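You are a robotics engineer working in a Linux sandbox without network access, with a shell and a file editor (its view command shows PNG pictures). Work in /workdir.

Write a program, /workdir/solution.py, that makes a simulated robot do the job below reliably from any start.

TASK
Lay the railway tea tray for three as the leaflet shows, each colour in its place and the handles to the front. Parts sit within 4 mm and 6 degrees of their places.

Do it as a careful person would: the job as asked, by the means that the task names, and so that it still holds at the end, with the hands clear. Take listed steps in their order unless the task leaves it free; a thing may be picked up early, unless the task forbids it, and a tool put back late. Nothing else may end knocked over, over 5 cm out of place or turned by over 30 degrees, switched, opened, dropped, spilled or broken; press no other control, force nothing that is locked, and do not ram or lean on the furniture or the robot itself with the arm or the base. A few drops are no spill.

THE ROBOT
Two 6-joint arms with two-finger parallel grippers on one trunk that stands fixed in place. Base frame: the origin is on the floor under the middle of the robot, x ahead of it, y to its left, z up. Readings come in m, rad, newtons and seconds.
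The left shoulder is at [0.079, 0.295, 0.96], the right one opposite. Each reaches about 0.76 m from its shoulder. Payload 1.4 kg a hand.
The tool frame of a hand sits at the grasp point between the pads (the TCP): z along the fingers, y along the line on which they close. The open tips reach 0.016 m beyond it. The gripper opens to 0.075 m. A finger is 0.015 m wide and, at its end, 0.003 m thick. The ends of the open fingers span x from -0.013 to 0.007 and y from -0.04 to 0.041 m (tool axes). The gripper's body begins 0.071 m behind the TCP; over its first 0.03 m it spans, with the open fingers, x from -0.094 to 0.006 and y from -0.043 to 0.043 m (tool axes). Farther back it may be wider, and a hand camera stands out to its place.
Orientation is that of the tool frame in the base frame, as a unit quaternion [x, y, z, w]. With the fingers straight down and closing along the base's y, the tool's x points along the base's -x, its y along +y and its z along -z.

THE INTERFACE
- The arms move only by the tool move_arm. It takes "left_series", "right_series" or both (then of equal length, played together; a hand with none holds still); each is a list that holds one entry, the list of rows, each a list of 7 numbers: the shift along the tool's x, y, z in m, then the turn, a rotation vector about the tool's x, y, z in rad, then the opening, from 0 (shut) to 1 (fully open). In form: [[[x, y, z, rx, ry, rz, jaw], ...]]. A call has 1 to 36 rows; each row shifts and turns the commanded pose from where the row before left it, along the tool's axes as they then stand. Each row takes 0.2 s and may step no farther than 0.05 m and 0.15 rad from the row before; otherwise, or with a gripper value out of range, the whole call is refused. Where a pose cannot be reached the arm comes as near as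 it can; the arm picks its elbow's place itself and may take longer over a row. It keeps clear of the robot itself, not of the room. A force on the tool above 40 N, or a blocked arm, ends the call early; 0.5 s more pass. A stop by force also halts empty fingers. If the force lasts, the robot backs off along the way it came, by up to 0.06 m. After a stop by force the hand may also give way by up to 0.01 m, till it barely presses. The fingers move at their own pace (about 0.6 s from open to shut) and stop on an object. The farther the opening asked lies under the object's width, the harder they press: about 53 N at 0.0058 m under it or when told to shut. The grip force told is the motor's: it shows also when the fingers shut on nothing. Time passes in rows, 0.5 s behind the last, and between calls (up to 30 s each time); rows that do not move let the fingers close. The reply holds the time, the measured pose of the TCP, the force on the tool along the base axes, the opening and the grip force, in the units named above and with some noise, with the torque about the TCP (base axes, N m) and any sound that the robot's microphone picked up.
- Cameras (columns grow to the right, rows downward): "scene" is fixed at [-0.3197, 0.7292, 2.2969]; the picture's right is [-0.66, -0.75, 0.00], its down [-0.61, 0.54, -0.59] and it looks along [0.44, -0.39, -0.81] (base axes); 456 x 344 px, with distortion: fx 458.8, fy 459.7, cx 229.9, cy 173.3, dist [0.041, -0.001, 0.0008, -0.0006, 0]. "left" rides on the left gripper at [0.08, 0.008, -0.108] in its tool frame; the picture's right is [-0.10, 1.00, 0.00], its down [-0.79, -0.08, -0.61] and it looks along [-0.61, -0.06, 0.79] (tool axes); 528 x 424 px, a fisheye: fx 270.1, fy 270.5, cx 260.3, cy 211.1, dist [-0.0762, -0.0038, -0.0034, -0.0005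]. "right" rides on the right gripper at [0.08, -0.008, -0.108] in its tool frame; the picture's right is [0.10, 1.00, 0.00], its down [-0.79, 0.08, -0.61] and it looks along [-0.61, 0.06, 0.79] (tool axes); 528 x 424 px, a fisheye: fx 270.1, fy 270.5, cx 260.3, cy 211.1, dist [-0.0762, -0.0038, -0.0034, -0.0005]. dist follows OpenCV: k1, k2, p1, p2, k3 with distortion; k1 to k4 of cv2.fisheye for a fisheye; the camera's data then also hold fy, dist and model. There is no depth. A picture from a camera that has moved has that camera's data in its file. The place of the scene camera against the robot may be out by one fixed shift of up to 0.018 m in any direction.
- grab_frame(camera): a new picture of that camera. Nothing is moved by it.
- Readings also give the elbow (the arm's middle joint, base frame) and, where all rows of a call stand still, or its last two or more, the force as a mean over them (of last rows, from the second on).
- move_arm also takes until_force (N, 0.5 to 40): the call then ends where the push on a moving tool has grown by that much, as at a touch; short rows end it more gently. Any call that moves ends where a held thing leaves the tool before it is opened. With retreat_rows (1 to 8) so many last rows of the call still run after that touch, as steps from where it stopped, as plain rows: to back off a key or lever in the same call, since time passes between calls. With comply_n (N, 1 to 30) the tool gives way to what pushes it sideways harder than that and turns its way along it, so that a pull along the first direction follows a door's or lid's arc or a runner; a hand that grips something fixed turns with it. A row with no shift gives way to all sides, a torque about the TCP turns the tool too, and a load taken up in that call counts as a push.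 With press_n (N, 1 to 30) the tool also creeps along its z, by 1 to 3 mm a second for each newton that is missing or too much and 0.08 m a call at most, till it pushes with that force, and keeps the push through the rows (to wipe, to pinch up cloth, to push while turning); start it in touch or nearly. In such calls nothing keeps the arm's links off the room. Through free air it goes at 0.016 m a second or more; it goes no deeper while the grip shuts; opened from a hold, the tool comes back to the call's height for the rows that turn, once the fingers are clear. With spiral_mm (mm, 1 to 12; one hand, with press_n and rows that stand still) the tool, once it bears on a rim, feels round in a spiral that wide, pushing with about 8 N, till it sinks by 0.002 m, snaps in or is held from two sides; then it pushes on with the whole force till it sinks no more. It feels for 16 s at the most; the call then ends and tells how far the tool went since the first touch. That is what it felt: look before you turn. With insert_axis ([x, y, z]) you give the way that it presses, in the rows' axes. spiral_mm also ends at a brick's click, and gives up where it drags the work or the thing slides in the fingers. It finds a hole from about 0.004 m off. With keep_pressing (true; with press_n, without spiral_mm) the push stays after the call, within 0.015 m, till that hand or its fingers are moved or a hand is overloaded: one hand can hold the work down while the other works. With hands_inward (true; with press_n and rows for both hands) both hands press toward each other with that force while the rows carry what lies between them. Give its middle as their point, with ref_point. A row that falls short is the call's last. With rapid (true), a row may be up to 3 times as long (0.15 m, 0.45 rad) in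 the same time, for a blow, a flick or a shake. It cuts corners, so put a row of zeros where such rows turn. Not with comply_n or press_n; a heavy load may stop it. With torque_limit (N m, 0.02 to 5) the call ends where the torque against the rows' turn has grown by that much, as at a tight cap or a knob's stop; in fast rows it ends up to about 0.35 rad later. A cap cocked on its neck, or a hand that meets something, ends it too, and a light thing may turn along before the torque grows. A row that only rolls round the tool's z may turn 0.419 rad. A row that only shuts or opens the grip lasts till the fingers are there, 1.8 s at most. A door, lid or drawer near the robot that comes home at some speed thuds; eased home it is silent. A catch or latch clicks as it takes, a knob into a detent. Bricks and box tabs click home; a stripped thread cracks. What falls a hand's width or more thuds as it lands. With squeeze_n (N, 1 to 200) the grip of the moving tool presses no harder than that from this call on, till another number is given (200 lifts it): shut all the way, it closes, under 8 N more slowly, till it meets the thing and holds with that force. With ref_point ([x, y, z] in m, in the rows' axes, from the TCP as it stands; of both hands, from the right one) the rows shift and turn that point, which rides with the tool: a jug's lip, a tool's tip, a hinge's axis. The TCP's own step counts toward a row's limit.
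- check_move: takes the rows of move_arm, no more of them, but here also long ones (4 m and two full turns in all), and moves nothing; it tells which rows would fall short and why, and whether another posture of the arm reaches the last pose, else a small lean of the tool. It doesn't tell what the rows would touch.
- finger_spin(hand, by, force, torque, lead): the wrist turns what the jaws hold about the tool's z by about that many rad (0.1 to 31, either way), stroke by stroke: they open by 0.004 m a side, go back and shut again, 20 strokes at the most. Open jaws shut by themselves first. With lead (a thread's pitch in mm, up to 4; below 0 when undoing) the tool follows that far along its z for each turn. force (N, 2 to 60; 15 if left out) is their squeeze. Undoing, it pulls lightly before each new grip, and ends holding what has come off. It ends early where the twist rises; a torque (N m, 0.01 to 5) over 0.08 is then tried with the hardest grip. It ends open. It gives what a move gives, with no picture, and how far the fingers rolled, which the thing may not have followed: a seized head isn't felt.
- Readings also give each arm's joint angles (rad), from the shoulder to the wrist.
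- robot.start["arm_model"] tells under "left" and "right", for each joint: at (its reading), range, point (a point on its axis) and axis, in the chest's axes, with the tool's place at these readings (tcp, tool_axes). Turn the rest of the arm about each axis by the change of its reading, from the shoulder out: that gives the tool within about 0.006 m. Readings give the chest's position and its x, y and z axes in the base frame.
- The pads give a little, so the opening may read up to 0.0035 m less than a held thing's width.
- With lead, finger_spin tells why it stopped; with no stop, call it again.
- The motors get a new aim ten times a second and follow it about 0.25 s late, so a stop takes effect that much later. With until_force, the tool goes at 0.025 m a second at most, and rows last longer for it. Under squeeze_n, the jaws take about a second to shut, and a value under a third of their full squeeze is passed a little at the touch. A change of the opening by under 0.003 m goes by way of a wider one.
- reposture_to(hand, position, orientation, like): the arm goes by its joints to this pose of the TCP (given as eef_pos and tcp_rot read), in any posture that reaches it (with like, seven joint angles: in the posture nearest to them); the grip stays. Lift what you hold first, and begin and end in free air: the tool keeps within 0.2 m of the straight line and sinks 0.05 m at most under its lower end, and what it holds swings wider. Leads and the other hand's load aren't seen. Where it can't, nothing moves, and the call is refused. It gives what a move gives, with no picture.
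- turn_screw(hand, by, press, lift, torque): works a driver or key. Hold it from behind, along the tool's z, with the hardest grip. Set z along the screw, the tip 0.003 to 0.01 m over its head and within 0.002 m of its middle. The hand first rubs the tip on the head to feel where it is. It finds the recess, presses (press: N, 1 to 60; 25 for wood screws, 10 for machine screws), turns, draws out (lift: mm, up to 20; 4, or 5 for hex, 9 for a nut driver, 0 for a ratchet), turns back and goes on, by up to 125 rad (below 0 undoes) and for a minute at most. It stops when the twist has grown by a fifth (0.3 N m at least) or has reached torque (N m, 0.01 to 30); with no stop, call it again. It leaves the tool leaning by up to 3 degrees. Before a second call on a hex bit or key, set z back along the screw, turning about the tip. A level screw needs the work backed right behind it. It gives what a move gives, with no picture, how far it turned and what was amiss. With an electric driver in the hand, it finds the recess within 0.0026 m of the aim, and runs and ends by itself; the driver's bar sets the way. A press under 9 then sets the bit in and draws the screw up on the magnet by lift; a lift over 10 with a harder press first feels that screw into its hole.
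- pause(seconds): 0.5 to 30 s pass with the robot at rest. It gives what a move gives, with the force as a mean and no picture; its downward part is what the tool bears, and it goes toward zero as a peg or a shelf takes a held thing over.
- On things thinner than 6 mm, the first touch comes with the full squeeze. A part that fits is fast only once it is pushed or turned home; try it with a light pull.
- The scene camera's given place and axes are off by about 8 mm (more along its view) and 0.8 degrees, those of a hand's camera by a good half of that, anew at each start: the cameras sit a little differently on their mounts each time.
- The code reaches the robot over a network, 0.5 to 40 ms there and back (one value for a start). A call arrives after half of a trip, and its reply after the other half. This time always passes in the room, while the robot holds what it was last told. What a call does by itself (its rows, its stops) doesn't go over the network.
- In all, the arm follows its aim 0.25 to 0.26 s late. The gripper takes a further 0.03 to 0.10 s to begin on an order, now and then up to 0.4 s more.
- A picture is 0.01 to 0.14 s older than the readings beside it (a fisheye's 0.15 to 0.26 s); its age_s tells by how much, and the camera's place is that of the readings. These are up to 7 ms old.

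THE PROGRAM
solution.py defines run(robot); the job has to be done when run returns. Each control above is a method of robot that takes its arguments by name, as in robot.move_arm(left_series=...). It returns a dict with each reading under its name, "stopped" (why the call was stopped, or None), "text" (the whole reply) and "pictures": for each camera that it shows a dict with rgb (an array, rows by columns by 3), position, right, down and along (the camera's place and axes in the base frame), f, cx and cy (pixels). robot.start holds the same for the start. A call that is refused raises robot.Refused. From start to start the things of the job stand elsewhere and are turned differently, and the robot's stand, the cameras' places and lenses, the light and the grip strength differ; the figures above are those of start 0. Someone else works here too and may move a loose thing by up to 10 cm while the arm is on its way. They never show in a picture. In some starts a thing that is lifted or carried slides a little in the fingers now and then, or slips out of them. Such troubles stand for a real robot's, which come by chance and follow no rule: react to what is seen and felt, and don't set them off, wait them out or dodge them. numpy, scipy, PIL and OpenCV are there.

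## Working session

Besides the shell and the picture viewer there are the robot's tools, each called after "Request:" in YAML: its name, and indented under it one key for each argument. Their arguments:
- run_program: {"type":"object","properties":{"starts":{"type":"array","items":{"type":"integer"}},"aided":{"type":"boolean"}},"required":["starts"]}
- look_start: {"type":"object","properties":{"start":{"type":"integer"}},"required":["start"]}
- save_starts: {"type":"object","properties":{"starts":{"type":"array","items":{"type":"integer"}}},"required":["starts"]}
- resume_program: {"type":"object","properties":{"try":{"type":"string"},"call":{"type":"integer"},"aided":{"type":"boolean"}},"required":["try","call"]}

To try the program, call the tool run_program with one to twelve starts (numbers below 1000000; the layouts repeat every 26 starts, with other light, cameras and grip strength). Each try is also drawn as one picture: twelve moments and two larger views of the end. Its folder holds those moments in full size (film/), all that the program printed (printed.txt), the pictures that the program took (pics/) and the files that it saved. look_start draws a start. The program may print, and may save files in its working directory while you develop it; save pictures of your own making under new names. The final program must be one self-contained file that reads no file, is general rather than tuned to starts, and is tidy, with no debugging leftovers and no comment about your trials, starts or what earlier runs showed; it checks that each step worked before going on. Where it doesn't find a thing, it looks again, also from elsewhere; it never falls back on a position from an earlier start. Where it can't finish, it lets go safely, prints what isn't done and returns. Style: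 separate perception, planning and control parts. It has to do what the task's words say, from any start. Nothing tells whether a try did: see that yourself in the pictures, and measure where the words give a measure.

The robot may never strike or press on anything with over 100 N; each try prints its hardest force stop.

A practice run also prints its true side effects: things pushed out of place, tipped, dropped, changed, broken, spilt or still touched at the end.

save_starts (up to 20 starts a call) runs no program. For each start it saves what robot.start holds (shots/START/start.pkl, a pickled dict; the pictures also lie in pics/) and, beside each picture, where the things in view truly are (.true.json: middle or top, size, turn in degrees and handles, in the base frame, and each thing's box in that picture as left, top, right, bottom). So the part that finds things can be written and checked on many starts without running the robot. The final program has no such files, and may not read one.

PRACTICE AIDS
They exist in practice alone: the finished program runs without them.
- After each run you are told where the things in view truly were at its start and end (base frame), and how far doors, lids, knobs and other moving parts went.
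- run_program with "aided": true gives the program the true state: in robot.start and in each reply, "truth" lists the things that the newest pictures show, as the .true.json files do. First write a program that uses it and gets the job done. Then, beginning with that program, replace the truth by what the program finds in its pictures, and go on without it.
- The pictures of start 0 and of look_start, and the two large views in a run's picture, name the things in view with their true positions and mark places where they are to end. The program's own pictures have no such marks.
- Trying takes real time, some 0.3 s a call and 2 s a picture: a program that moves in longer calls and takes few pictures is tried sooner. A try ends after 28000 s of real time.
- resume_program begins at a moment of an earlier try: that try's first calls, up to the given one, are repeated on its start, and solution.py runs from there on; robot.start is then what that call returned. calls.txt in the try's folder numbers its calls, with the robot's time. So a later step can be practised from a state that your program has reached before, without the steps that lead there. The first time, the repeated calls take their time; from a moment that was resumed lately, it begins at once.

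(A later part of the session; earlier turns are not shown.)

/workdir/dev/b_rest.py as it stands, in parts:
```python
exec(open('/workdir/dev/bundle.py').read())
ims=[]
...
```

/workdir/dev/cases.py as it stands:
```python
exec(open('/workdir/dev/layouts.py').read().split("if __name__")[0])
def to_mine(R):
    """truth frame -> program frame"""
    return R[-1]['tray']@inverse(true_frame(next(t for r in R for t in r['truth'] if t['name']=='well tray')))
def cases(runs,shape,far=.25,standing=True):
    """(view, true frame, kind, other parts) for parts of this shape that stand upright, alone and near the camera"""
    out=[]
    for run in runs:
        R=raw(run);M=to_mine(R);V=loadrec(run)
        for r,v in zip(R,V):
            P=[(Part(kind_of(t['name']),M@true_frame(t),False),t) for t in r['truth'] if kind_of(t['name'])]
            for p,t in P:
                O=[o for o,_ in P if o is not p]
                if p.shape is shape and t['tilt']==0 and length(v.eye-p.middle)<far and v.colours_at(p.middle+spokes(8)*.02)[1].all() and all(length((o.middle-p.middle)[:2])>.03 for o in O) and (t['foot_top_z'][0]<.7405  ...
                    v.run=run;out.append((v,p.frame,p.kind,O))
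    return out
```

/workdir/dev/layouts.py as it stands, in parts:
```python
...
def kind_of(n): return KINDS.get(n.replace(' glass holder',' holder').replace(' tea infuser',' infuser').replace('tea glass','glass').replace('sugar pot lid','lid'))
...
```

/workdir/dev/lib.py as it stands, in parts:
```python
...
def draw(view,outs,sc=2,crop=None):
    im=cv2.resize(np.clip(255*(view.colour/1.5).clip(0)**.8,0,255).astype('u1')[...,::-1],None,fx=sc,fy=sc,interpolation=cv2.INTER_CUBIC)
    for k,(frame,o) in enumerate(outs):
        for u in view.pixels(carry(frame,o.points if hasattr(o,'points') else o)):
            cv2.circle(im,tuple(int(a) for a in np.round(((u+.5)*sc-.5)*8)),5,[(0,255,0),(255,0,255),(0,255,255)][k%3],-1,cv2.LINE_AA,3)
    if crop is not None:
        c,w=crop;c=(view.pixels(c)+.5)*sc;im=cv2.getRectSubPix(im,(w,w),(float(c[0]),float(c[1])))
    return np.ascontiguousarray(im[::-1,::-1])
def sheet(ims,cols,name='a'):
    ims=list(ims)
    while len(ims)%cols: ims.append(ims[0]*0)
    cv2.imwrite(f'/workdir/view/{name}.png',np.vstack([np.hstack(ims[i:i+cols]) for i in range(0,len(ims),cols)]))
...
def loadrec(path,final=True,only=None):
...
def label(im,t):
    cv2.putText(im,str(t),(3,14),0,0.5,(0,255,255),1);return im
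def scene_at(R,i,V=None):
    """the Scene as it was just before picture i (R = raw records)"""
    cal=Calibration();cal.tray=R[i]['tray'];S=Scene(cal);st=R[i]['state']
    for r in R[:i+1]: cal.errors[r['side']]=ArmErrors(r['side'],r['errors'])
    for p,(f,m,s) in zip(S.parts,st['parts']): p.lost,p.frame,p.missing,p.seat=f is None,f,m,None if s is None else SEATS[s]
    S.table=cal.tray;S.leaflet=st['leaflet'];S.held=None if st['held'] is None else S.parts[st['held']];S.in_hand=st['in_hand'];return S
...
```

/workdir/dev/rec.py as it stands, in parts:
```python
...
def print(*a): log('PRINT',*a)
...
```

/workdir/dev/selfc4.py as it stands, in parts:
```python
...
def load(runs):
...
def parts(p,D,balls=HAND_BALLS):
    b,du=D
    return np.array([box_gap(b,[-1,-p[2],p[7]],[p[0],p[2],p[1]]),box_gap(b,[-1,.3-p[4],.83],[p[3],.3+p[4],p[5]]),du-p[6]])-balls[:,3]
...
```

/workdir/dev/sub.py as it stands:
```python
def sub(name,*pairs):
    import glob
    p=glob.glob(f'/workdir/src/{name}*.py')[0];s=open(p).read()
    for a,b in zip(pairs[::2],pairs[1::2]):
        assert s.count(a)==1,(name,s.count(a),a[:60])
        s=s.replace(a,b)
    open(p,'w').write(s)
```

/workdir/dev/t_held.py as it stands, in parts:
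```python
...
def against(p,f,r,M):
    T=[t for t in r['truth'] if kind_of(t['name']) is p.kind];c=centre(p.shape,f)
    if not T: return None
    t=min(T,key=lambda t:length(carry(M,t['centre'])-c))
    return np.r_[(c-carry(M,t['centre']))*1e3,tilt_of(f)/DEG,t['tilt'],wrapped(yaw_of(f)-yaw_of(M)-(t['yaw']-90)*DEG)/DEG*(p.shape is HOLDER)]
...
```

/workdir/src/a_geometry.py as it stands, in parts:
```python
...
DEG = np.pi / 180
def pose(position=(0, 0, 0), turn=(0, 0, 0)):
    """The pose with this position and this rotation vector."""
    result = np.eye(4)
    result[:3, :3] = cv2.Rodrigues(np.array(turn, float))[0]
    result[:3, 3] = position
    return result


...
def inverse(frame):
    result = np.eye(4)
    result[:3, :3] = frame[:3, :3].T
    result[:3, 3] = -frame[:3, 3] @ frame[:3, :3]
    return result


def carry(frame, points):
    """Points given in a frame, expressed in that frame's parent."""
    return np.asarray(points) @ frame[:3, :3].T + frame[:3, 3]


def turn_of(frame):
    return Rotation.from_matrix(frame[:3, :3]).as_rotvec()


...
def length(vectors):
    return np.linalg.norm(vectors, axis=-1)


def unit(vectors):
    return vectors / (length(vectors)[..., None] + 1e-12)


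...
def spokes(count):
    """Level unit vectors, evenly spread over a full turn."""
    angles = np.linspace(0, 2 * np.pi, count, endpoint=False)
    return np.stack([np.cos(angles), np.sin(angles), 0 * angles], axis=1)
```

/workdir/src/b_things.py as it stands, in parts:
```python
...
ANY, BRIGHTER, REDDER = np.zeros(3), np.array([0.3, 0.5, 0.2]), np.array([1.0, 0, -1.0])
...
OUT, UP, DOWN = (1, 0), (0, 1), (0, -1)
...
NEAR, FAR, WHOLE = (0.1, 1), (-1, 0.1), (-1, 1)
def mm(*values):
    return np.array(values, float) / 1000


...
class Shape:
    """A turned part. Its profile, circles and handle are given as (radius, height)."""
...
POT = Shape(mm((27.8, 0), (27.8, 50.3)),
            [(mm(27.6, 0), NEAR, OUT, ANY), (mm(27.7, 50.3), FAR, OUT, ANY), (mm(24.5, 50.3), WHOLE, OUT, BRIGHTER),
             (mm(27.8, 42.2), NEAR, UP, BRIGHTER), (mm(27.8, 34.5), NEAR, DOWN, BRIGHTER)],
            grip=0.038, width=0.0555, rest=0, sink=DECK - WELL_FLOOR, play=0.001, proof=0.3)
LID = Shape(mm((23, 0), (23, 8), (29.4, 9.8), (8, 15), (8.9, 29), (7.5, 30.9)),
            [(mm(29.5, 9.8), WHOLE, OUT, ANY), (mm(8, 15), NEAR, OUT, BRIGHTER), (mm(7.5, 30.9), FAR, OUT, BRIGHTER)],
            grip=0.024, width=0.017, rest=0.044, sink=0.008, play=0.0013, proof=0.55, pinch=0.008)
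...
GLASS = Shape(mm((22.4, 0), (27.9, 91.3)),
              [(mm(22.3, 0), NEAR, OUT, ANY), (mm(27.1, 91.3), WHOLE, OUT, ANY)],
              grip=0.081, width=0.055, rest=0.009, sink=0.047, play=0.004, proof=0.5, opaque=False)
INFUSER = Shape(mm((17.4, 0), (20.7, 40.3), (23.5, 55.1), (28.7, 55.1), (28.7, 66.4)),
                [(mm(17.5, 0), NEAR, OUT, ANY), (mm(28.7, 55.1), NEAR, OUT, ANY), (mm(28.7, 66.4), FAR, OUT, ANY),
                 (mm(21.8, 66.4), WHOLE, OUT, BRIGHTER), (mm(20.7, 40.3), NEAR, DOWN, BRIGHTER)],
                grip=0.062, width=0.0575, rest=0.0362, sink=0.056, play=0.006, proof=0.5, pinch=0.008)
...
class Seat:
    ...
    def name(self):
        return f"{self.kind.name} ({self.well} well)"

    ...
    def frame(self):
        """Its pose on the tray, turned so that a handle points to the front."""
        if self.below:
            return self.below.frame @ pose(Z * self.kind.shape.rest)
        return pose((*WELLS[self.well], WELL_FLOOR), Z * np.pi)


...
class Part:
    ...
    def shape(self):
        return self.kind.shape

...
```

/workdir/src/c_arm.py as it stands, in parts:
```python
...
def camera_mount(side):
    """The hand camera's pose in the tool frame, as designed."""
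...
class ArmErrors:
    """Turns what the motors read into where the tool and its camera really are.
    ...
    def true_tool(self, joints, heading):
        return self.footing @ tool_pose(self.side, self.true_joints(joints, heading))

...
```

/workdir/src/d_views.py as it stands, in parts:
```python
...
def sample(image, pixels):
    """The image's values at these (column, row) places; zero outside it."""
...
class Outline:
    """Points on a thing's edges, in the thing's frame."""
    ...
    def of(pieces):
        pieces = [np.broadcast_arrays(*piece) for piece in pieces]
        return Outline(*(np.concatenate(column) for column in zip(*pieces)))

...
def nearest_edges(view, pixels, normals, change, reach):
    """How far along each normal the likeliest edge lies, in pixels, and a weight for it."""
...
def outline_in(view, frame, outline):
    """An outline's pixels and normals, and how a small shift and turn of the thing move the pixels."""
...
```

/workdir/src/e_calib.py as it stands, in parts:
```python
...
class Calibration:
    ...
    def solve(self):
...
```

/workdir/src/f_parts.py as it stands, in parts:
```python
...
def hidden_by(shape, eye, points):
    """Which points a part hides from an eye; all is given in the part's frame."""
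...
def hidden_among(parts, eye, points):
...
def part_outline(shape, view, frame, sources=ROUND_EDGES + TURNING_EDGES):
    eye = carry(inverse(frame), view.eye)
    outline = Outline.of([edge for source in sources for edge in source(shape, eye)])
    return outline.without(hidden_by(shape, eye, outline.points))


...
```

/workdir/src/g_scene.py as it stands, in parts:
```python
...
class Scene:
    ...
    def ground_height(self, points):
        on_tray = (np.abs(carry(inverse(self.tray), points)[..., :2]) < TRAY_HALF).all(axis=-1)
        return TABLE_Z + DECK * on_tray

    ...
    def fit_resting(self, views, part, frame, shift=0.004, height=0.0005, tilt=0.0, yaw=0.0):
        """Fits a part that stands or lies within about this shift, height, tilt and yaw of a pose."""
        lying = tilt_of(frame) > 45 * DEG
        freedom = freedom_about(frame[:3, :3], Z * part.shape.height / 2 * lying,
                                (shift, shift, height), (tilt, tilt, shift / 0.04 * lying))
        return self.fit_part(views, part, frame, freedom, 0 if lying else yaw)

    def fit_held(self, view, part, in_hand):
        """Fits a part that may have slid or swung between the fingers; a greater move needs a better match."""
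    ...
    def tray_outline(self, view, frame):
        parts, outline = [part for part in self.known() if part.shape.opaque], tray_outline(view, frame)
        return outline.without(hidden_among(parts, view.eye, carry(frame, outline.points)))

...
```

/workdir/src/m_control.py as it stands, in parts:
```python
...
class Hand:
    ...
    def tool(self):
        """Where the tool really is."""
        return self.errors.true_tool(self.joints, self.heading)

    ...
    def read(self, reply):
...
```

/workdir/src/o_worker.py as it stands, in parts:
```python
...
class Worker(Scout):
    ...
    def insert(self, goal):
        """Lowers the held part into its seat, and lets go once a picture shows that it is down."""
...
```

```bash
cd /workdir && cat dev/ovh.py dev/ov.py dev/t_held.py; python - <<'E'
import pickle
R=pickle.load(open('runs/018_start1/rec.pkl','rb'))
for i in range(38,52):
    print(i,[(t['name'][-3:],t['centre'],t['tilt'],t['foot_top_z']) for t in R[i]['truth'] if 'sugar' in t['name']])
E
```

```text
# ovh.py run views...: refit the held part and overlay
exec(open('/workdir/dev/lib.py').read())
run=sys.argv[1];R=raw(run);ims=[];items=list(map(int,sys.argv[2:]));V=loadrec(run,False,items)
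for i in items:
    S=scene_at(R,i);p=S.held;v=V[i];fit=S.fit_held(v,p,S.in_hand);p.frame=fit.frame
    ims.append(label(draw(v,[(p.frame,part_outline(p.shape,v,p.frame))],length(v.eye-p.middle)*(8.5 if p.shape is GLASS else 12),(p.middle+Z*.005,400)),'%d %.2f tilt %.1f'%(i,fit.share,tilt_of(p.frame)/DEG)))
sheet(ims,min(4,len(ims)))
# ov.py run part view...: crop with the outline of the part as estimated after that view
exec(open('/workdir/dev/lib.py').read())
run=sys.argv[1];R=raw(run);ims=[];items=[tuple(map(int,a.split(':'))) for a in sys.argv[2:]];V=loadrec(run,False,[i for k,i in items])
for k,i in items:
    p=scene_at(R,min(i+1,len(R)-1)).parts[k];v=V[i];S=scene_at(R,min(i+1,len(R)-1))
    d=length(v.eye-p.middle);ims.append(label(draw(v,[(p.frame,part_outline(p.shape,v,p.frame))],d*13,(p.middle-Z*.008,400)),i))
sheet(ims,4 if len(ims)>3 else len(ims))
exec(open('/workdir/dev/cases.py').read())
def centre(shape,f):
    """middle of the bounding box, as the truth gives it"""
    h={POT:.052,LID:.033,HOLDER:.056,GLASS:.092,INFUSER:.067}[shape];return carry(f,[.0145*(shape is HOLDER),0,h/2])
def against(p,f,r,M):
    T=[t for t in r['truth'] if kind_of(t['name']) is p.kind];c=centre(p.shape,f)
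    if not T: return None
    t=min(T,key=lambda t:length(carry(M,t['centre'])-c))
    return np.r_[(c-carry(M,t['centre']))*1e3,tilt_of(f)/DEG,t['tilt'],wrapped(yaw_of(f)-yaw_of(M)-(t['yaw']-90)*DEG)/DEG*(p.shape is HOLDER)]
def centred(in_hand):
    result = pose(turn=np.cross(in_hand[:3, 2], in_hand[:3, 2] * [1, 0, 1])) @ in_hand
    result[1, 3] = 0
    return result
if __name__=='__main__':
  for run in sys.argv[1:]:
    R=raw(run);M=to_mine(R);V=loadrec(run,False);E={};ih=None
    for i,r in enumerate(R):
        if not r['state'] or r['state']['held'] is None: ih=None;continue
        S=scene_at(R,i);p=S.held;v=V[i];ih=centred(inverse(v.tool)@upright(p.frame)) if ih is None else ih
        fit=S.fit_held(v,p,ih);ih=inverse(v.tool)@fit.frame;e=against(p,fit.frame,r,M)
        if e is None: continue
        e=np.r_[e,fit.share];E.setdefault(p.kind.name.split()[-1],[]).append(e)
        if length(e[:3])>3 or abs(e[3]-e[4])>3 or abs(e[5])>2.5 or e[6]<.5: print(run[-7:],i,p.kind.name,e)
    for k,e in E.items(): e=np.array(e);e[:,3]-=e[:,4];e=np.delete(e,4,1);print('  ',k,len(e),e.mean(0),e.std(0))
38 [('pot', [0.523, 0.004, 0.776], 0, [0.75, 0.802]), ('lid', [0.518, 0.006, 0.903], 3, [0.884, 0.921])]
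39 [('pot', [0.523, 0.004, 0.776], 0, [0.75, 0.802]), ('lid', [0.518, 0.006, 0.835], 7, [0.814, 0.855])]
40 [('pot', [0.523, 0.004, 0.776], 0, [0.75, 0.802]), ('lid', [0.521, 0.005, 0.817], 1, [0.8, 0.834])]
41 [('pot', [0.523, 0.004, 0.776], 0, [0.75, 0.802]), ('lid', [0.517, 0.008, 0.834], 6, [0.813, 0.854])]
42 [('pot', [0.523, 0.004, 0.776], 0, [0.75, 0.802]), ('lid', [0.522, 0.005, 0.816], 1, [0.799, 0.833])]
43 [('pot', [0.523, 0.004, 0.776], 0, [0.75, 0.802]), ('lid', [0.519, 0.006, 0.835], 5, [0.814, 0.855])]
44 [('pot', [0.523, 0.004, 0.776], 0, [0.75, 0.802]), ('lid', [0.522, 0.005, 0.817], 1, [0.8, 0.835])]
45 [('pot', [0.523, 0.004, 0.776], 0, [0.75, 0.802]), ('lid', [0.516, 0.008, 0.833], 6, [0.813, 0.854])]
46 [('pot', [0.523, 0.004, 0.776], 0, [0.75, 0.802]), ('lid', [0.522, 0.005, 0.817], 1, [0.8, 0.834])]
47 [('pot', [0.523, 0.004, 0.776], 0, [0.75, 0.802]), ('lid', [0.521, 0.006, 0.837], 5, [0.818, 0.857])]
48 [('pot', [0.523, 0.004, 0.776], 0, [0.75, 0.802]), ('lid', [0.522, 0.005, 0.816], 1, [0.799, 0.833])]
49 [('pot', [0.523, 0.004, 0.776], 0, [0.75, 0.802]), ('lid', [0.518, 0.006, 0.836], 6, [0.815, 0.856])]
50 [('pot', [0.523, 0.004, 0.776], 0, [0.75, 0.802]), ('lid', [0.521, 0.005, 0.816], 1, [0.799, 0.833])]
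51 [('pot', [0.523, 0.004, 0.776], 0, [0.75, 0.802]), ('lid', [0.523, 0.004, 0.81], 0, [0.794, 0.827])]
```

```bash
cd /workdir && cat dev/cases.py | head -30; cat > /tmp/a.py <<'E'
exec(open('/workdir/dev/t_held.py').read().split("if __name__")[0])
run='runs/018_start1';R=raw(run);M=to_mine(R);items=[35,36,37,38,39,41];V=loadrec(run,False,items);ims=[]
print('M',M[:3,3]*1e3,turn_of(M)/DEG); print(R[39]['errors']*1e3)
for i in items:
    S=scene_at(R,i);v=V[i];p=S.parts[1]
    fit=S.fit_held(v,p,S.in_hand) if S.held else S.fit_resting([v],p,p.frame,.004,.002,.01)
    p.frame=fit.frame;print(i,'lid',against(p,fit.frame,R[i],M),fit.share)
    q=S.parts[0];o=[(p.frame,part_outline(p.shape,v,p.frame))]
    if i>=38:
        f=S.fit_resting([v],q,q.frame,.004,.002,.01);print('   pot',(f.frame-q.frame)[:3,3]*1e3,f.share,f.shown,against(q,f.frame,R[i],M));o+=[(q.frame,part_outline(q.shape,v,q.frame)),(S.tray,S.tray_outline(v,S.tray))]
    if i in(36,39): ims.append(draw(v,o,2.5,(p.middle-Z*.02,640)))
sheet(ims,2)
E
python /tmp/a.py
```

```text
exec(open('/workdir/dev/layouts.py').read().split("if __name__")[0])
def to_mine(R):
    """truth frame -> program frame"""
    return R[-1]['tray']@inverse(true_frame(next(t for r in R for t in r['truth'] if t['name']=='well tray')))
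def cases(runs,shape,far=.25,standing=True):
    """(view, true frame, kind, other parts) for parts of this shape that stand upright, alone and near the camera"""
    out=[]
    for run in runs:
        R=raw(run);M=to_mine(R);V=loadrec(run)
        for r,v in zip(R,V):
            P=[(Part(kind_of(t['name']),M@true_frame(t),False),t) for t in r['truth'] if kind_of(t['name'])]
            for p,t in P:
                O=[o for o,_ in P if o is not p]
                if p.shape is shape and t['tilt']==0 and length(v.eye-p.middle)<far and v.colours_at(p.middle+spokes(8)*.02)[1].all() and all(length((o.middle-p.middle)[:2])>.03 for o in O) and (t['foot_top_z'][0]<.7405 or not standing):
                    v.run=run;out.append((v,p.frame,p.kind,O))
    return out
M [-4.16  1.93  0.  ] [0.   0.   0.13]
[ -0.45  -2.73  -0.85   2.29 -14.61  -0.4   -1.91  16.84 -16.15  36.88  18.77 -27.96  -0.02   2.63  -6.04   0.12 -13.66   7.81]
35 lid [ 2.52  2.25  1.24  0.96  0.   -0.  ] 0.7933271744762728
36 lid [ 5.11  1.59  1.38  1.55  0.   -0.  ] 0.7392880253446817
37 lid [ 3.62  1.87 -0.    1.8   0.   -0.  ] 0.6507330394690779
38 lid [ 3.94 -2.69 -0.14  0.53  3.   -0.  ] 0.7084036622826404
   pot [-0.43  1.04  2.03] 0.9655172413793104 174 [-0.27  0.57  2.03  0.19  0.    0.  ]
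39 lid [ 4.2  -2.78 -1.59  4.9   7.   -0.  ] 0.6342483341510139
   pot [-0.57  1.15  1.27] 0.8642857142857143 140 [-0.53  0.73  1.27  0.5   0.    0.  ]
41 lid [ 3.96 -2.8  -1.32  4.39  6.   -0.  ] 0.7820627790881008
   pot [-0.4   1.15  1.57] 0.8731471306563794 138 [-0.34  0.72  1.57  0.44  0.    0.  ]
```

View /workdir/view/a.png

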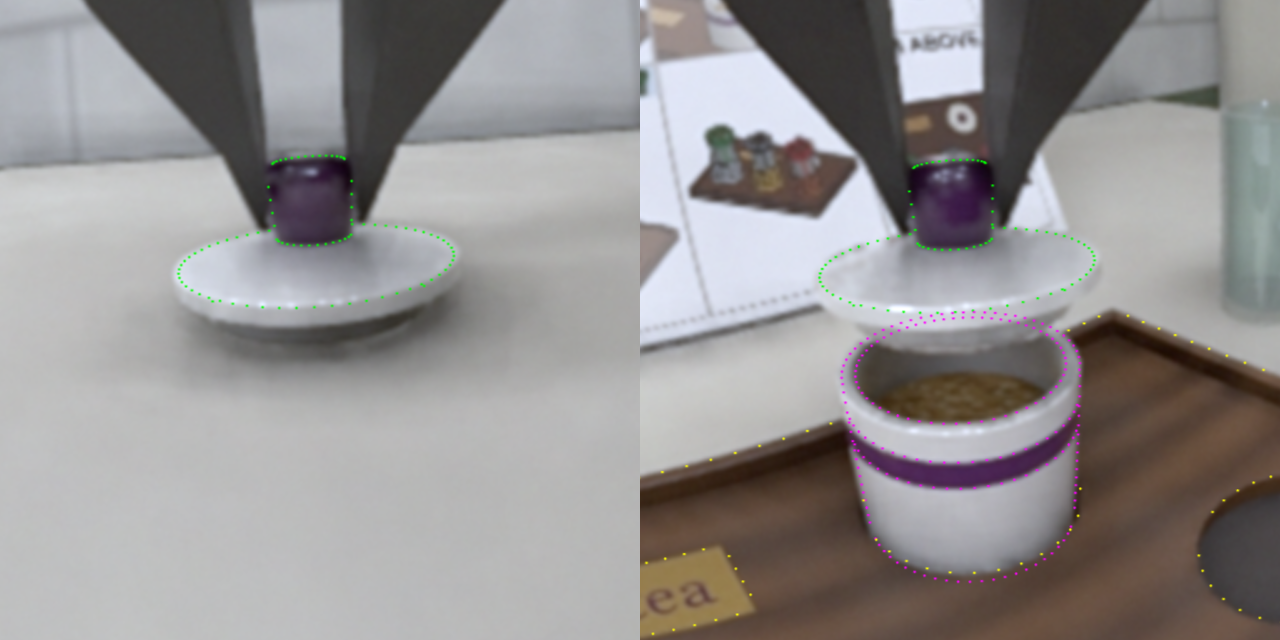

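```bash
cd /workdir && cat dev/bundle.py dev/t_fit.py
```

```text
exec(open('/workdir/dev/cases.py').read())
from dataclasses import replace
def pieces(shape,v,f):
    eye,out=carry(inverse(f),v.eye),spokes(48);P=[];N=[]
    for k,((r,h),way,ch) in enumerate(shape.circles):
        P.append((out*r+Z*h,np.cross(Z,out),out*way[0]+Z*way[1],ch));N+=['c%d%s'%(k,'n' if o@eye>r else 'f') for o in out]
    for nm,g in (('s',side_edges),('h',handle_edges),('p',pattern_edges)):
        for k,e in enumerate(g(shape,eye)): P.append(e);N+=[nm+str(k//2 if nm!='p' else k%4)]*len(e[0])
    return Outline.of(P),np.array(N)
def bundle(C,make,p0,sig,skip=(),reaches=(5,4,3,2,2,2),prior=(.0015,.0015,.001,.004,.004,.008)):
    names=list(p0);p0=np.array([p0[n] for n in names],float);p=p0.copy();F=[c[1].copy() for c in C];mk=lambda p:make(**dict(zip(names,p)))
    sig=np.array([sig.get(n,3) for n in names]);W=np.diag(1/np.array(prior)**2)
    for reach in reaches:
        H=np.diag(1/sig**2);g=-(p-p0)/sig**2;back=[];stats=[]
        for (v,f0,k,O),f in zip(C,F):
            sh=mk(p);o,N=pieces(sh,v,f);px,nr,J=outline_in(v,f,o);pts=carry(f,o.points)
            ok=(sample(v.clear,px)>.99)&~hidden_by(sh,carry(inverse(f),v.eye),o.points)&~hidden_among([x for x in O if x.shape.opaque],v.eye,pts)
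            A=[]
            for d in np.eye(len(p))*1e-5:
                o2=pieces(mk(p+d),v,f)[0];A.append(((o2.points-o.points)*J[:,:3]).sum(1)/1e-5 if len(o2.points)==len(o.points) else 0*J[:,0])
            A=np.array(A).T;gap,w=nearest_edges(v,px,nr,o.change,reach);wd=max(.7,reach/3)
            rise=(sample(v.colour,px+nr*(gap+1)[:,None])-sample(v.colour,px+nr*(gap-1)[:,None])).mean(1)
            stats.append((N[ok],gap[ok],w[ok],rise[ok]))
            t=ok*~np.isin(N,skip)*w/(1+(gap/wd)**2)**2/wd**2
            d0=inverse(f0)@f;d0=np.r_[d0[:3,3],turn_of(d0)]
            U=np.linalg.inv(J.T*t@J+W);B=J.T*t@A;b=J.T@(t*gap)-W@d0
            H+=A.T*t@A-B.T@U@B;g+=A.T@(t*gap)-B.T@U@b;back.append((U,B,b))
        dp=np.linalg.solve(H,g);p+=dp;F=[f@pose(*np.split(U@(b-B@dp),2)) for f,(U,B,b) in zip(F,back)]
    print(' '.join('%s=%.2f(%.2f)'%x for x in zip(names,p,np.sqrt(np.diag(np.linalg.inv(H))))))
    N,gap,w,rise=(np.concatenate(c) for c in zip(*stats));m=(w>0)&(abs(gap)<.7)
    print(' | '.join('%s n%d m%.2f w%.2f +%.2f'%(n,(N==n).sum(),m[N==n].mean(),w[m&(N==n)].mean(),(rise[m&(N==n)]>0).mean()) for n in np.unique(N) if (m&(N==n)).any()))
    D=np.array([np.r_[(f-c[1])[:3,3]*1e3,turn_of(inverse(c[1])@f)/DEG,((f-c[1])[:3,3]@unit(f[:3,3]-c[0].eye))*1e3] for f,c in zip(F,C)]);print('pose',D.mean(0),D.std(0))
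    return mk(p),F
def show(C,sh,F,idx,cols=4):
    sheet([label(draw(C[i][0],[(F[i],part_outline(sh,C[i][0],F[i]))],length(C[i][0].eye-F[i][:3,3])*(9.5 if sh.height<.08 else 7.5),(F[i][:3,3]+Z*sh.height/2,380)),i) for i in idx],cols)
RUNS=['runs/010_start6','runs/011_start10','runs/011_start22','runs/011_start4']
exec(open('/workdir/dev/cases.py').read())
RUNS=sys.argv[1:] or ['runs/010_start6','runs/011_start10','runs/011_start22','runs/011_start4'];rng=np.random.default_rng(0)
for nm in 'POT LID HOLDER GLASS INFUSER'.split():
    C=cases(RUNS,globals()[nm],.21);E=[];W=[];t=time.time()
    for v,f,k,O in C:
        cal=Calibration();cal.tray=v.tray;S=Scene(cal);p=Part(k,f,False);S.parts=O+[p]
        for rep in range(2):
            f0=f@pose(rng.normal(0,1,3)*[.004,.004,.002],Z*rng.normal()*.2)
            fit=S.fit_resting([v],p,f0,.004,.003,.02,np.pi);d=inverse(f)@fit.frame
            E.append([length(d[:3,3])*1e3,tilt_of(d)/DEG,abs(yaw_of(d))/DEG*(nm=='HOLDER'),fit.share])
            if E[-1][0]>3.5 or E[-1][2]>3: print('  bad',v.run,v.number,k.name,np.array(E[-1]))
        f0=f@pose(spokes(8)[rng.integers(8)]*rng.uniform(.025,.08));W.append(S.fit_resting([v],p,f0,.004,.003,.02,np.pi).share)
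    print(nm,len(C),'%.2fs'%((time.time()-t)/len(C)/3),'err/tilt/yaw/share 5,50,95%',np.percentile(E,[5,50,95],axis=0).T.round(2).tolist(),'wrong',np.percentile(W,[50,90,100]))
```

```bash
cd /workdir && python - <<'E'
import sys;sys.path.insert(0,'/workdir/dev')
from sub import sub
sub('f_','''    for (radius, height), arc, way, change in shape.circles:
        out = spokes(60 if radius > 0.015 else 30)
        facing = (unit(eye[:2] - out[:, :2] * radius) * out[:, :2]).sum(axis=1)
        out = out[(arc[0] <= facing) & (facing <= arc[1])]
        yield out * radius + Z * height, np.cross(Z, out), out * way[0] + Z * way[1], change
''','''    for (radius, height, *rounding), arc, way, change in shape.circles:
        out = spokes(60 if radius > 0.015 else 30)
        facing = (unit(eye[:2] - out[:, :2] * radius) * out[:, :2]).sum(axis=1)
        out = out[(arc[0] <= facing) & (facing <= arc[1])]
        points, along, across = out * radius + Z * height, np.cross(Z, out), out * way[0] + Z * way[1]
        grazed = unit(np.cross(along, eye - points))
        grazed *= np.sign((grazed * across).sum(axis=1, keepdims=True))
        yield points + grazed * sum(rounding), along, across, change
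''')
E
cat > dev/bundle.py <<'E'
exec(open('/workdir/dev/cases.py').read())
from dataclasses import replace
def pieces(shape,v,f):
    eye=carry(inverse(f),v.eye);P=[];N=[]
    for nm,g in (('c',circle_edges),('s',side_edges),('h',handle_edges),('p',pattern_edges)):
        for k,e in enumerate(g(shape,eye)): P.append(e);N+=[nm+str(k if nm=='c' else k//2 if nm=='s' else '')]*len(e[0])
    return Outline.of(P),np.array(N)
def bundle(C,make,p0,sig,skip=(),reaches=(5,4,3,2,2,2),prior=(.0015,.0015,.001,.004,.004,.008)):
    names=list(p0);p0=np.array([p0[n] for n in names],float);p=p0.copy();F=[c[1].copy() for c in C];mk=lambda p:make(**dict(zip(names,p)))
    sig=np.array([sig.get(n,3) for n in names]);W=np.diag(1/np.array(prior)**2)
    for reach in reaches:
        H=np.diag(1/sig**2);g=-(p-p0)/sig**2;back=[];stats=[]
        for (v,f0,k,O),f in zip(C,F):
            sh=mk(p);o,N=pieces(sh,v,f);px,nr,flow=outline_in(v,f,o);pts=carry(f,o.points);J=np.einsum('ni,nij->nj',nr,flow)
            ok=(sample(v.clear,px)>.99)&~hidden_by(sh,carry(inverse(f),v.eye),o.points)&~hidden_among([x for x in O if x.shape.opaque],v.eye,pts)
            A=[]
            for d in np.eye(len(p))*1e-5:
                o2=pieces(mk(p+d),v,f)[0];A.append(((o2.points-o.points)*J[:,:3]).sum(1)/1e-5 if len(o2.points)==len(o.points) else 0*J[:,0])
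            A=np.array(A).T;gap,w=nearest_edges(v,px,nr,o.change,reach);wd=max(.7,reach/3)
            rise=(sample(v.colour,px+nr*(gap+1)[:,None])-sample(v.colour,px+nr*(gap-1)[:,None])).mean(1)
            stats.append((N[ok],gap[ok],w[ok],rise[ok]))
            t=ok*~np.isin(N,skip)*w/(1+(gap/wd)**2)**2/wd**2
            d0=inverse(f0)@f;d0=np.r_[d0[:3,3],turn_of(d0)]
            U=np.linalg.inv(J.T*t@J+W);B=J.T*t@A;b=J.T@(t*gap)-W@d0
            H+=A.T*t@A-B.T@U@B;g+=A.T@(t*gap)-B.T@U@b;back.append((U,B,b))
        dp=np.linalg.solve(H,g);p+=dp;F=[f@pose(*np.split(U@(b-B@dp),2)) for f,(U,B,b) in zip(F,back)]
    print(' '.join('%s=%.2f(%.2f)'%x for x in zip(names,p,np.sqrt(np.diag(np.linalg.inv(H))))))
    N,gap,w,rise=(np.concatenate(c) for c in zip(*stats));m=(w>0)&(abs(gap)<.7)
    print(' | '.join('%s n%d m%.2f w%.2f +%.2f'%(n,(N==n).sum(),m[N==n].mean(),w[m&(N==n)].mean(),(rise[m&(N==n)]>0).mean()) for n in np.unique(N) if (m&(N==n)).any()))
    D=np.array([np.r_[(f-c[1])[:3,3]*1e3,turn_of(inverse(c[1])@f)/DEG,((f-c[1])[:3,3]@unit(f[:3,3]-c[0].eye))*1e3] for f,c in zip(F,C)]);print('pose',D.mean(0),D.std(0))
    el=np.array([np.arcsin(unit(c[0].eye-f[:3,3])[2])/DEG for f,c in zip(F,C)]);print('depth by elevation',[(a,int(((el>=a)&(el<a+15)).sum()),D[(el>=a)&(el<a+15),6].mean().round(1)) for a in range(0,90,15) if ((el>=a)&(el<a+15)).any()])
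    return mk(p),F,el
def show(C,sh,F,idx,cols=4):
    sheet([label(draw(C[i][0],[(F[i],part_outline(sh,C[i][0],F[i]))],length(C[i][0].eye-F[i][:3,3])*(17 if sh.height<.04 else 9.5 if sh.height<.08 else 7.5),(F[i][:3,3]+Z*sh.height/2,320)),i) for i in idx],cols)
RUNS=sorted(glob.glob('runs/018_*'))+sorted(glob.glob('runs/016_*'))
E
python - <<'E'
s=open('/workdir/dev/cases.py').read()
s=s.replace("R=raw(run);M=to_mine(R);V=loadrec(run)\n        for r,v in zip(R,V):","R=raw(run);M=to_mine(R)\n        near=[i for i,r in enumerate(R) if any(kind_of(t['name']) and kind_of(t['name']).shape is shape and length((ArmErrors(r['side'],r['errors']).true_tool(r['joints'],r['heading'])@camera_mount(r['side']))[:3,3]-t['centre'])<far+.02 for t in r['truth'])]\n        V=loadrec(run,True,near)\n        for r,v in zip(R,V):\n            if v is None: continue")
open('/workdir/dev/cases.py','w').write(s)
E
cat > /tmp/b.py <<'E'
exec(open('/workdir/dev/bundle.py').read())
C=cases(RUNS,LID,.27);print(len(C))
def make(R,H,Q,kr,kh,tr,th,tq,sr,pr,ph):
    return replace(LID,profile=mm((22,0),(23,8),(29.4,9.8),(kr,15),(sr,29),(7.5,30.9)),circles=[(mm(R,H,Q),WHOLE,OUT,ANY),(mm(kr,kh),NEAR,OUT,BRIGHTER),(mm(tr,th,tq),FAR,(1,1),BRIGHTER),(mm(pr,ph),NEAR,OUT,ANY)])
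sh,F,el=bundle(C,make,dict(R=27.7,H=9.8,Q=2.2,kr=8,kh=15,tr=6.8,th=29.6,tq=1.8,sr=8.9,pr=23,ph=0),{})
o=np.argsort(el);show(C,sh,F,o[np.linspace(0,len(o)-1,8).astype(int)**2//(len(o)-1)])
E
python /tmp/b.py
```

```text
34
R=28.00(0.13) H=10.64(0.25) Q=1.43(0.10) kr=7.73(0.07) kh=15.31(0.25) tr=4.89(0.29) th=28.45(0.31) tq=3.67(0.32) sr=8.86(0.09) pr=26.16(0.12) ph=4.12(0.29)
c0 n1884 m0.74 w0.66 +0.04 | c1 n455 m0.80 w0.77 +1.00 | c2 n558 m0.81 w0.80 +1.00 | c3 n746 m0.37 w0.71 +0.11 | s0 n6 m0.67 w0.53 +0.00 | s1 n272 m0.85 w0.80 +1.00
pose [-0.3   0.66 -0.04  0.02  0.    0.    0.1 ] [0.86 0.68 1.01 0.06 0.05 0.   1.  ]
depth by elevation [(15, 8, np.float64(0.1)), (30, 12, np.float64(0.3)), (45, 9, np.float64(0.0)), (60, 5, np.float64(-0.0))]
```

View /workdir/view/a.png

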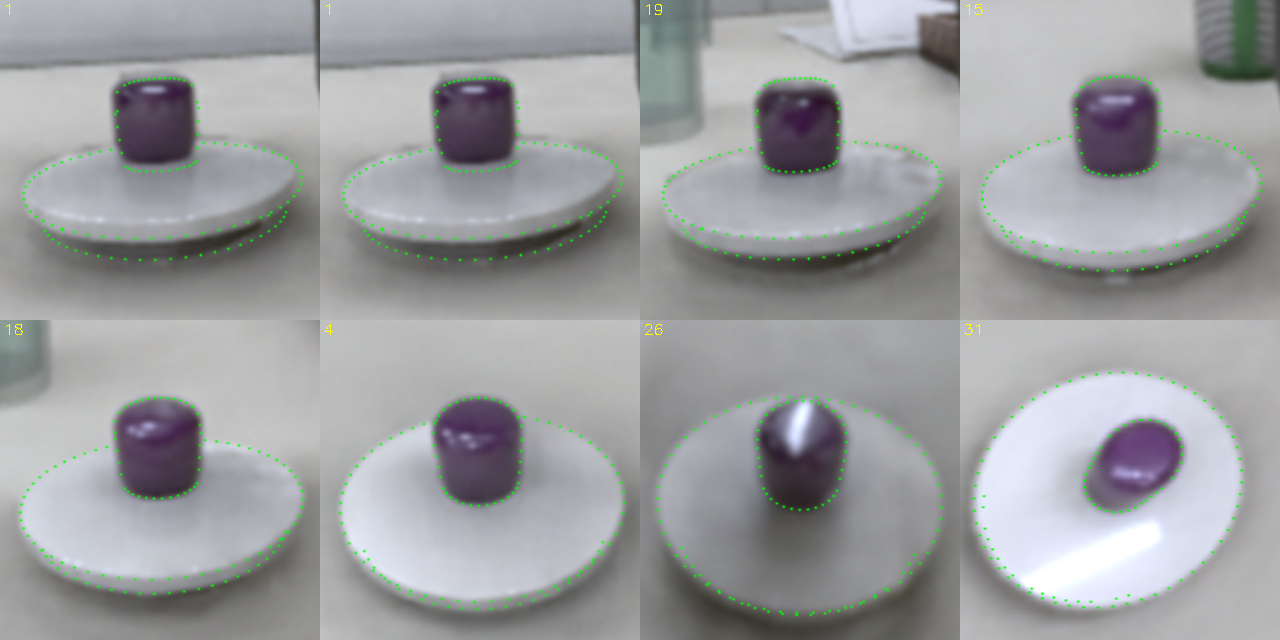

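```bash
cd /workdir && cat > /tmp/b.py <<'E'
exec(open('/workdir/dev/bundle.py').read())
C=cases(RUNS,LID,.27);print(len(C))
def make(R,H,Q,lr,lh,kr,kh,tr,th,tq,sr):
    return replace(LID,profile=mm((22,0),(23,7.5),(28.5,8),(28.5,11.5),(kr,15),(sr,28),(7.5,30.9)),circles=[(mm(R,H),WHOLE,OUT,ANY),(mm(lr,lh,Q),NEAR,(1,-1),ANY),(mm(kr,kh),NEAR,OUT,BRIGHTER),(mm(tr,th,tq),FAR,(1,1),BRIGHTER)])
sh,F,el=bundle(C,make,dict(R=29.3,H=12,Q=.5,lr=29,lh=8,kr=8,kh=15.5,tr=5.5,th=29,tq=3,sr=8.9),{},prior=(.002,.002,.001,.004,.004,.008))
sh,F,el=bundle(C,make,dict(R=29.3,H=12,Q=0,lr=29,lh=8,kr=8,kh=15.5,tr=7.5,th=31.5,tq=0,sr=8.9),dict(Q=.001,tq=.001),prior=(.002,.002,.001,.004,.004,.008))
o=np.argsort(el);show(C,sh,F,o[[0,1,3,6]])
E
python /tmp/b.py
```

```text
34
R=29.45(0.06) H=11.43(0.28) Q=-2.09(0.63) lr=30.24(0.53) lh=5.78(0.50) kr=7.72(0.06) kh=15.91(0.27) tr=5.04(0.32) th=29.03(0.34) tq=3.46(0.36) sr=8.77(0.08)
c0 n1892 m0.85 w0.66 +0.03 | c1 n803 m0.72 w0.73 +0.00 | c2 n455 m0.87 w0.77 +1.00 | c3 n556 m0.81 w0.80 +1.00 | s0 n6 m0.17 w0.16 +1.00 | s1 n272 m0.90 w0.80 +1.00
pose [-0.46  0.57 -0.05  0.01  0.03  0.   -0.08] [0.79 0.72 0.94 0.07 0.06 0.   0.87]
depth by elevation [(15, 7, np.float64(-0.2)), (30, 13, np.float64(-0.2)), (45, 9, np.float64(-0.0)), (60, 5, np.float64(0.2))]
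R=29.41(0.06) H=11.65(0.28) Q=-0.00(0.00) lr=28.33(0.09) lh=7.34(0.30) kr=7.69(0.06) kh=16.11(0.27) tr=8.02(0.06) th=31.31(0.26) tq=0.00(0.00) sr=8.75(0.08)
c0 n1895 m0.82 w0.66 +0.03 | c1 n815 m0.61 w0.74 +0.00 | c2 n455 m0.84 w0.76 +1.00 | c3 n565 m0.75 w0.80 +1.00 | s1 n272 m0.89 w0.80 +1.00
pose [-0.5   0.58 -0.04  0.01  0.03 -0.   -0.07] [0.91 0.66 0.87 0.07 0.06 0.   0.95]
depth by elevation [(15, 8, np.float64(-0.0)), (30, 12, np.float64(-0.3)), (45, 8, np.float64(-0.0)), (60, 6, np.float64(0.1))]
```

View /workdir/view/a.png

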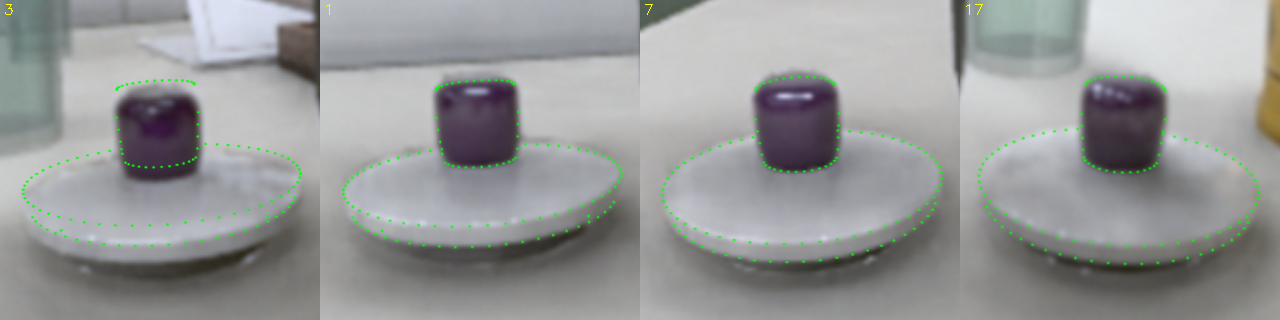

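```bash
cd /workdir && python - <<'E'
import sys;sys.path.insert(0,'/workdir/dev')
from sub import sub
sub('f_','''    for (radius, height, *rounding), arc, way, change in shape.circles:''','''    for (radius, height), arc, way, change in shape.circles:''',
'''        points, along, across = out * radius + Z * height, np.cross(Z, out), out * way[0] + Z * way[1]
        grazed = unit(np.cross(along, eye - points))
        grazed *= np.sign((grazed * across).sum(axis=1, keepdims=True))
        yield points + grazed * sum(rounding), along, across, change
''','''        yield out * radius + Z * height, np.cross(Z, out), out * way[0] + Z * way[1], change
''')
sub('b_','''LID = Shape(mm((23, 0), (23, 8), (29.4, 9.8), (8, 15), (8.9, 29), (7.5, 30.9)),
            [(mm(29.5, 9.8), WHOLE, OUT, ANY), (mm(8, 15), NEAR, OUT, BRIGHTER), (mm(7.5, 30.9), FAR, OUT, BRIGHTER)],''',
'''LID = Shape(mm((23, 0), (23, 7.4), (28.3, 7.4), (29.4, 11.6), (7.7, 16.1), (8.8, 28), (8, 31.3)),
            [(mm(28.3, 7.4), NEAR, OUT, ANY), (mm(29.4, 11.6), WHOLE, OUT, ANY),
             (mm(7.7, 16.1), NEAR, OUT, BRIGHTER), (mm(8, 31.3), FAR, OUT, BRIGHTER)],''')
E
cat > dev/t_held2.py <<'E'
# error of the held part at the tray, along the facing / sideways / up, by lean
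exec(open('/workdir/dev/t_held.py').read().split("if __name__")[0])
A={}
for run in sys.argv[1:]:
    R=raw(run);M=to_mine(R);idx=[i for i,r in enumerate(R) if r['state'] and r['state']['held'] is not None];V=loadrec(run,False,idx);ih=None;E=[]
    for i,r in enumerate(R):
        if i not in idx:
            if E: A.setdefault(p.kind.name.split()[-1],[]).append(np.mean(E,0))
            ih=None;E=[];continue
        S=scene_at(R,i);p=S.held;v=V[i];ih=S.in_hand if ih is None else ih
        fit=S.fit_held(v,p,ih);ih=inverse(v.tool)@fit.frame;e=against(p,fit.frame,r,M)
        if e is None or S.ground_height(fit.frame[:3,3])<.75 or fit.frame[2,3]>.875: continue
        a=unit(np.cross(v.tool[:3,1],Z));E.append([np.arctan2(-v.tool[2,0],-v.tool[2,2])/DEG,e[:3]@a,e[:3]@np.cross(Z,a),e[2],e[3]-e[4],fit.share])
for k,e in A.items():
    e=np.array(e);print(k,len(e),'sd',e.std(0)[1:5],'max',np.abs(e).max(0)[1:5])
    for a in (-40,15,25,34,42):
        m=(e[:,0]>=a)&(e[:,0]<{-40:15,15:25,25:34,34:42,42:99}[a])
        if m.any(): print('   ',m.sum(),e[m].mean(0))
E
python dev/t_held2.py runs/018_* runs/016_*
```

```text
pot 10 sd [1.18 0.59 0.44 0.24] max [4.14 1.32 2.78 0.36]
    2 [17.2  -0.51 -1.01  2.35  0.35  0.79]
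    3 [28.26 -1.49 -0.02  1.64 -0.01  0.8 ]
    3 [36.05 -2.35 -0.09  1.65  0.01  0.9 ]
    2 [43.56 -3.52 -1.06  2.07 -0.18  0.77]
lid 9 sd [0.68 0.5  0.62 0.29] max [2.54 0.94 1.23 0.96]
    1 [15.48 -0.52 -0.94  1.23 -0.21  0.7 ]
    1 [27.23 -0.89 -0.13  1.03  0.01  0.78]
    4 [35.59 -1.37  0.33  0.28 -0.48  0.67]
    3 [43.69 -0.47 -0.05  0.28 -0.3   0.8 ]
holder 29 sd [0.69 0.52 0.43 0.24] max [2.94 1.03 1.91 0.52]
    4 [10.75 -1.08 -0.02  0.88 -0.02  0.75]
    10 [17.88 -0.5   0.16  0.91  0.18  0.83]
    10 [28.2  -1.11 -0.11  1.    0.18  0.81]
    3 [35.73 -1.47  0.07  0.7   0.13  0.88]
    2 [43.7  -0.99  0.71  0.39 -0.29  0.85]
glass 28 sd [0.64 0.66 1.21 0.62] max [3.97 1.84 3.78 2.06]
    8 [18.9  -2.26 -0.05  1.42 -0.59  0.81]
    15 [29.88 -1.7   0.    0.71  0.24  0.84]
    5 [52.46 -1.7  -0.01 -0.13 -0.19  0.8 ]
infuser 28 sd [0.69 0.54 0.55 0.34] max [3.69 1.2  1.56 0.95]
    2 [10.43 -1.04 -0.77  1.27  0.41  0.62]
    6 [20.25 -1.43  0.15  0.46  0.13  0.83]
    13 [30.   -1.2  -0.2   0.25  0.21  0.8 ]
    4 [37.82 -1.92  0.15  0.15 -0.02  0.72]
    3 [51.3  -2.05 -0.74  0.14 -0.32  0.76]
```

```bash
cd /workdir && sed -i 's/D\[(el>=a)&(el<a+15),6\].mean().round(1))/float(D[(el>=a)\&(el<a+15),6].mean().round(1)))/' dev/bundle.py && cat > /tmp/b.py <<'E'
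exec(open('/workdir/dev/bundle.py').read())
P=(.002,.002,.0015,.004,.004,.008);fix=lambda d:{k:.001 for k in d}
if sys.argv[1]=='pot':
    C=cases(RUNS,POT,.22);print(len(C))
    def make(fr,fh,tr,th,ir,ih,b1,b2,sr):
        return replace(POT,profile=mm((sr,0),(sr,50.3)),circles=[(mm(fr,fh),NEAR,OUT,ANY),(mm(tr,th),FAR,OUT,ANY),(mm(ir,ih),WHOLE,OUT,BRIGHTER),(mm(sr,b1),NEAR,UP,BRIGHTER),(mm(sr,b2),NEAR,DOWN,BRIGHTER)])
    d=dict(fr=27.6,fh=0,tr=27.7,th=50.3,ir=24.5,ih=50.3,b1=42.2,b2=34.5,sr=27.8)
if sys.argv[1]=='glass':
    C=cases(RUNS,GLASS,.2)[::2];print(len(C))
    def make(fr,fh,tr,th,s0,s1):
        return replace(GLASS,profile=mm((s0,0),(s1,91)),circles=[(mm(fr,fh),NEAR,OUT,ANY),(mm(tr,th),WHOLE,OUT,ANY)])
    d=dict(fr=22.3,fh=0,tr=27.1,th=91.3,s0=22.4,s1=27.9)
if sys.argv[1]=='inf':
    C=cases(RUNS,INFUSER,.2)[::2];print(len(C))
    def make(fr,fh,lr,lh,tr,th,ir,ih,bh,s0,s1,s2,s3):
        return replace(INFUSER,profile=mm((s0,0),(s1,40.3),(s2,55.1),(s3,55.1),(s3,66)),circles=[(mm(fr,fh),NEAR,OUT,ANY),(mm(lr,lh),NEAR,OUT,ANY),(mm(tr,th),FAR,OUT,ANY),(mm(ir,ih),WHOLE,OUT,BRIGHTER),(mm(s1,bh),NEAR,DOWN,BRIGHTER)])
    d=dict(fr=17.5,fh=0,lr=28.7,lh=55.1,tr=28.7,th=66.4,ir=21.8,ih=66.4,bh=40.3,s0=17.4,s1=20.7,s2=23.5,s3=28.7)
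bundle(C,make,d,fix(d),reaches=(8,5,3,2,2),prior=P)
sh,F,el=bundle(C,make,d,{k:1.5 for k in d},reaches=(8,5,3,2,2,2,2),prior=P)
E
(python /tmp/b.py pot > /tmp/o1; python /tmp/b.py glass > /tmp/o2) & python /tmp/b.py inf > /tmp/o3; wait; cat /tmp/o1 /tmp/o2 /tmp/o3
```

```text
32
fr=27.60(0.00) fh=-0.00(0.00) tr=27.70(0.00) th=50.30(0.00) ir=24.50(0.00) ih=50.30(0.00) b1=42.20(0.00) b2=34.50(0.00) sr=27.80(0.00)
c0 n762 m0.70 w0.52 +0.08 | c1 n989 m0.58 w0.64 +0.51 | c2 n1751 m0.79 w0.76 +1.00 | c3 n678 m0.94 w0.80 +1.00 | c4 n692 m0.95 w0.80 +1.00 | s0 n858 m0.74 w0.63 +0.14
pose [-0.33 -1.13 -0.27 -0.03  0.02  0.    0.04] [1.08 0.75 0.56 0.11 0.11 0.   1.1 ]
depth by elevation [(15, 7, -0.6), (30, 18, 0.0), (45, 7, 0.6)]
fr=27.59(0.10) fh=-0.44(0.35) tr=27.94(0.09) th=49.81(0.28) ir=24.46(0.07) ih=50.04(0.27) b1=42.01(0.28) b2=34.35(0.29) sr=27.85(0.07)
c0 n763 m0.74 w0.52 +0.10 | c1 n717 m0.57 w0.62 +0.44 | c2 n1541 m0.84 w0.76 +1.00 | c3 n676 m0.95 w0.80 +1.00 | c4 n692 m0.96 w0.80 +1.00 | s0 n855 m0.79 w0.62 +0.14
pose [-0.31 -1.25 -0.05 -0.01 -0.    0.   -0.06] [1.12 0.79 0.62 0.09 0.08 0.   1.13]
depth by elevation [(15, 7, -0.8), (30, 18, -0.0), (45, 7, 0.6)]
60
fr=22.30(0.00) fh=0.00(0.00) tr=27.10(0.00) th=91.30(0.00) s0=22.40(0.00) s1=27.90(0.00)
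c0 n1445 m0.85 w0.61 +0.98 | c1 n2977 m0.60 w0.56 +0.68 | s0 n3367 m0.74 w0.59 +0.88
pose [-0.06  0.16  0.47  0.    0.01 -0.   -0.43] [0.84 1.02 0.7  0.09 0.08 0.   0.87]
depth by elevation [(15, 4, -0.7), (30, 15, -0.4), (45, 38, -0.4), (60, 3, -0.8)]
fr=22.40(0.07) fh=0.53(0.33) tr=27.43(0.06) th=91.58(0.21) s0=22.50(0.06) s1=27.93(0.06)
c0 n1446 m0.84 w0.61 +0.97 | c1 n3002 m0.62 w0.56 +0.72 | s0 n3369 m0.75 w0.59 +0.86
pose [ 0.04  0.14  0.01 -0.01  0.01  0.   -0.02] [0.87 1.03 0.71 0.11 0.09 0.   0.9 ]
depth by elevation [(15, 4, -0.5), (30, 15, -0.2), (45, 38, 0.1), (60, 3, -0.3)]
57
fr=17.50(0.00) fh=0.00(0.00) lr=28.70(0.00) lh=55.10(0.00) tr=28.70(0.00) th=66.40(0.00) ir=21.80(0.00) ih=66.40(0.00) bh=40.30(0.00) s0=17.40(0.00) s1=20.70(0.00) s2=23.50(0.00) s3=28.70(0.00)
c0 n1440 m0.93 w0.75 +0.99 | c1 n1311 m0.87 w0.69 +0.67 | c2 n1780 m0.90 w0.83 +0.89 | c3 n3323 m0.91 w0.73 +1.00 | c4 n1326 m0.73 w0.67 +1.00 | s0 n1411 m0.51 w0.62 +0.92 | s1 n155 m0.55 w0.84 +0.96 | s2 n240 m0.92 w0.83 +0.95
pose [-0.22  0.36 -0.28 -0.01 -0.01  0.    0.01] [0.85 1.06 0.6  0.1  0.11 0.   0.88]
depth by elevation [(15, 3, -1.6), (30, 22, 0.0), (45, 31, 0.1), (60, 1, 1.0)]
fr=17.68(0.06) fh=-0.53(0.29) lr=28.86(0.06) lh=54.64(0.22) tr=28.89(0.06) th=65.56(0.21) ir=21.82(0.04) ih=65.94(0.21) bh=39.82(0.22) s0=17.76(0.08) s1=20.89(0.06) s2=23.94(0.20) s3=28.95(0.06)
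c0 n1438 m0.93 w0.75 +0.99 | c1 n1308 m0.87 w0.69 +0.67 | c2 n1586 m0.94 w0.84 +0.91 | c3 n3310 m0.92 w0.73 +1.00 | c4 n1332 m0.73 w0.67 +1.00 | s0 n1407 m0.51 w0.63 +0.91 | s1 n167 m0.45 w0.84 +0.96 | s2 n238 m0.95 w0.83 +0.94
pose [ 0.08  0.39  0.12 -0.01  0.    0.   -0.02] [0.85 1.07 0.59 0.11 0.1  0.   0.85]
depth by elevation [(15, 3, -1.7), (30, 23, -0.0), (45, 30, 0.1), (60, 1, 1.0)]
```

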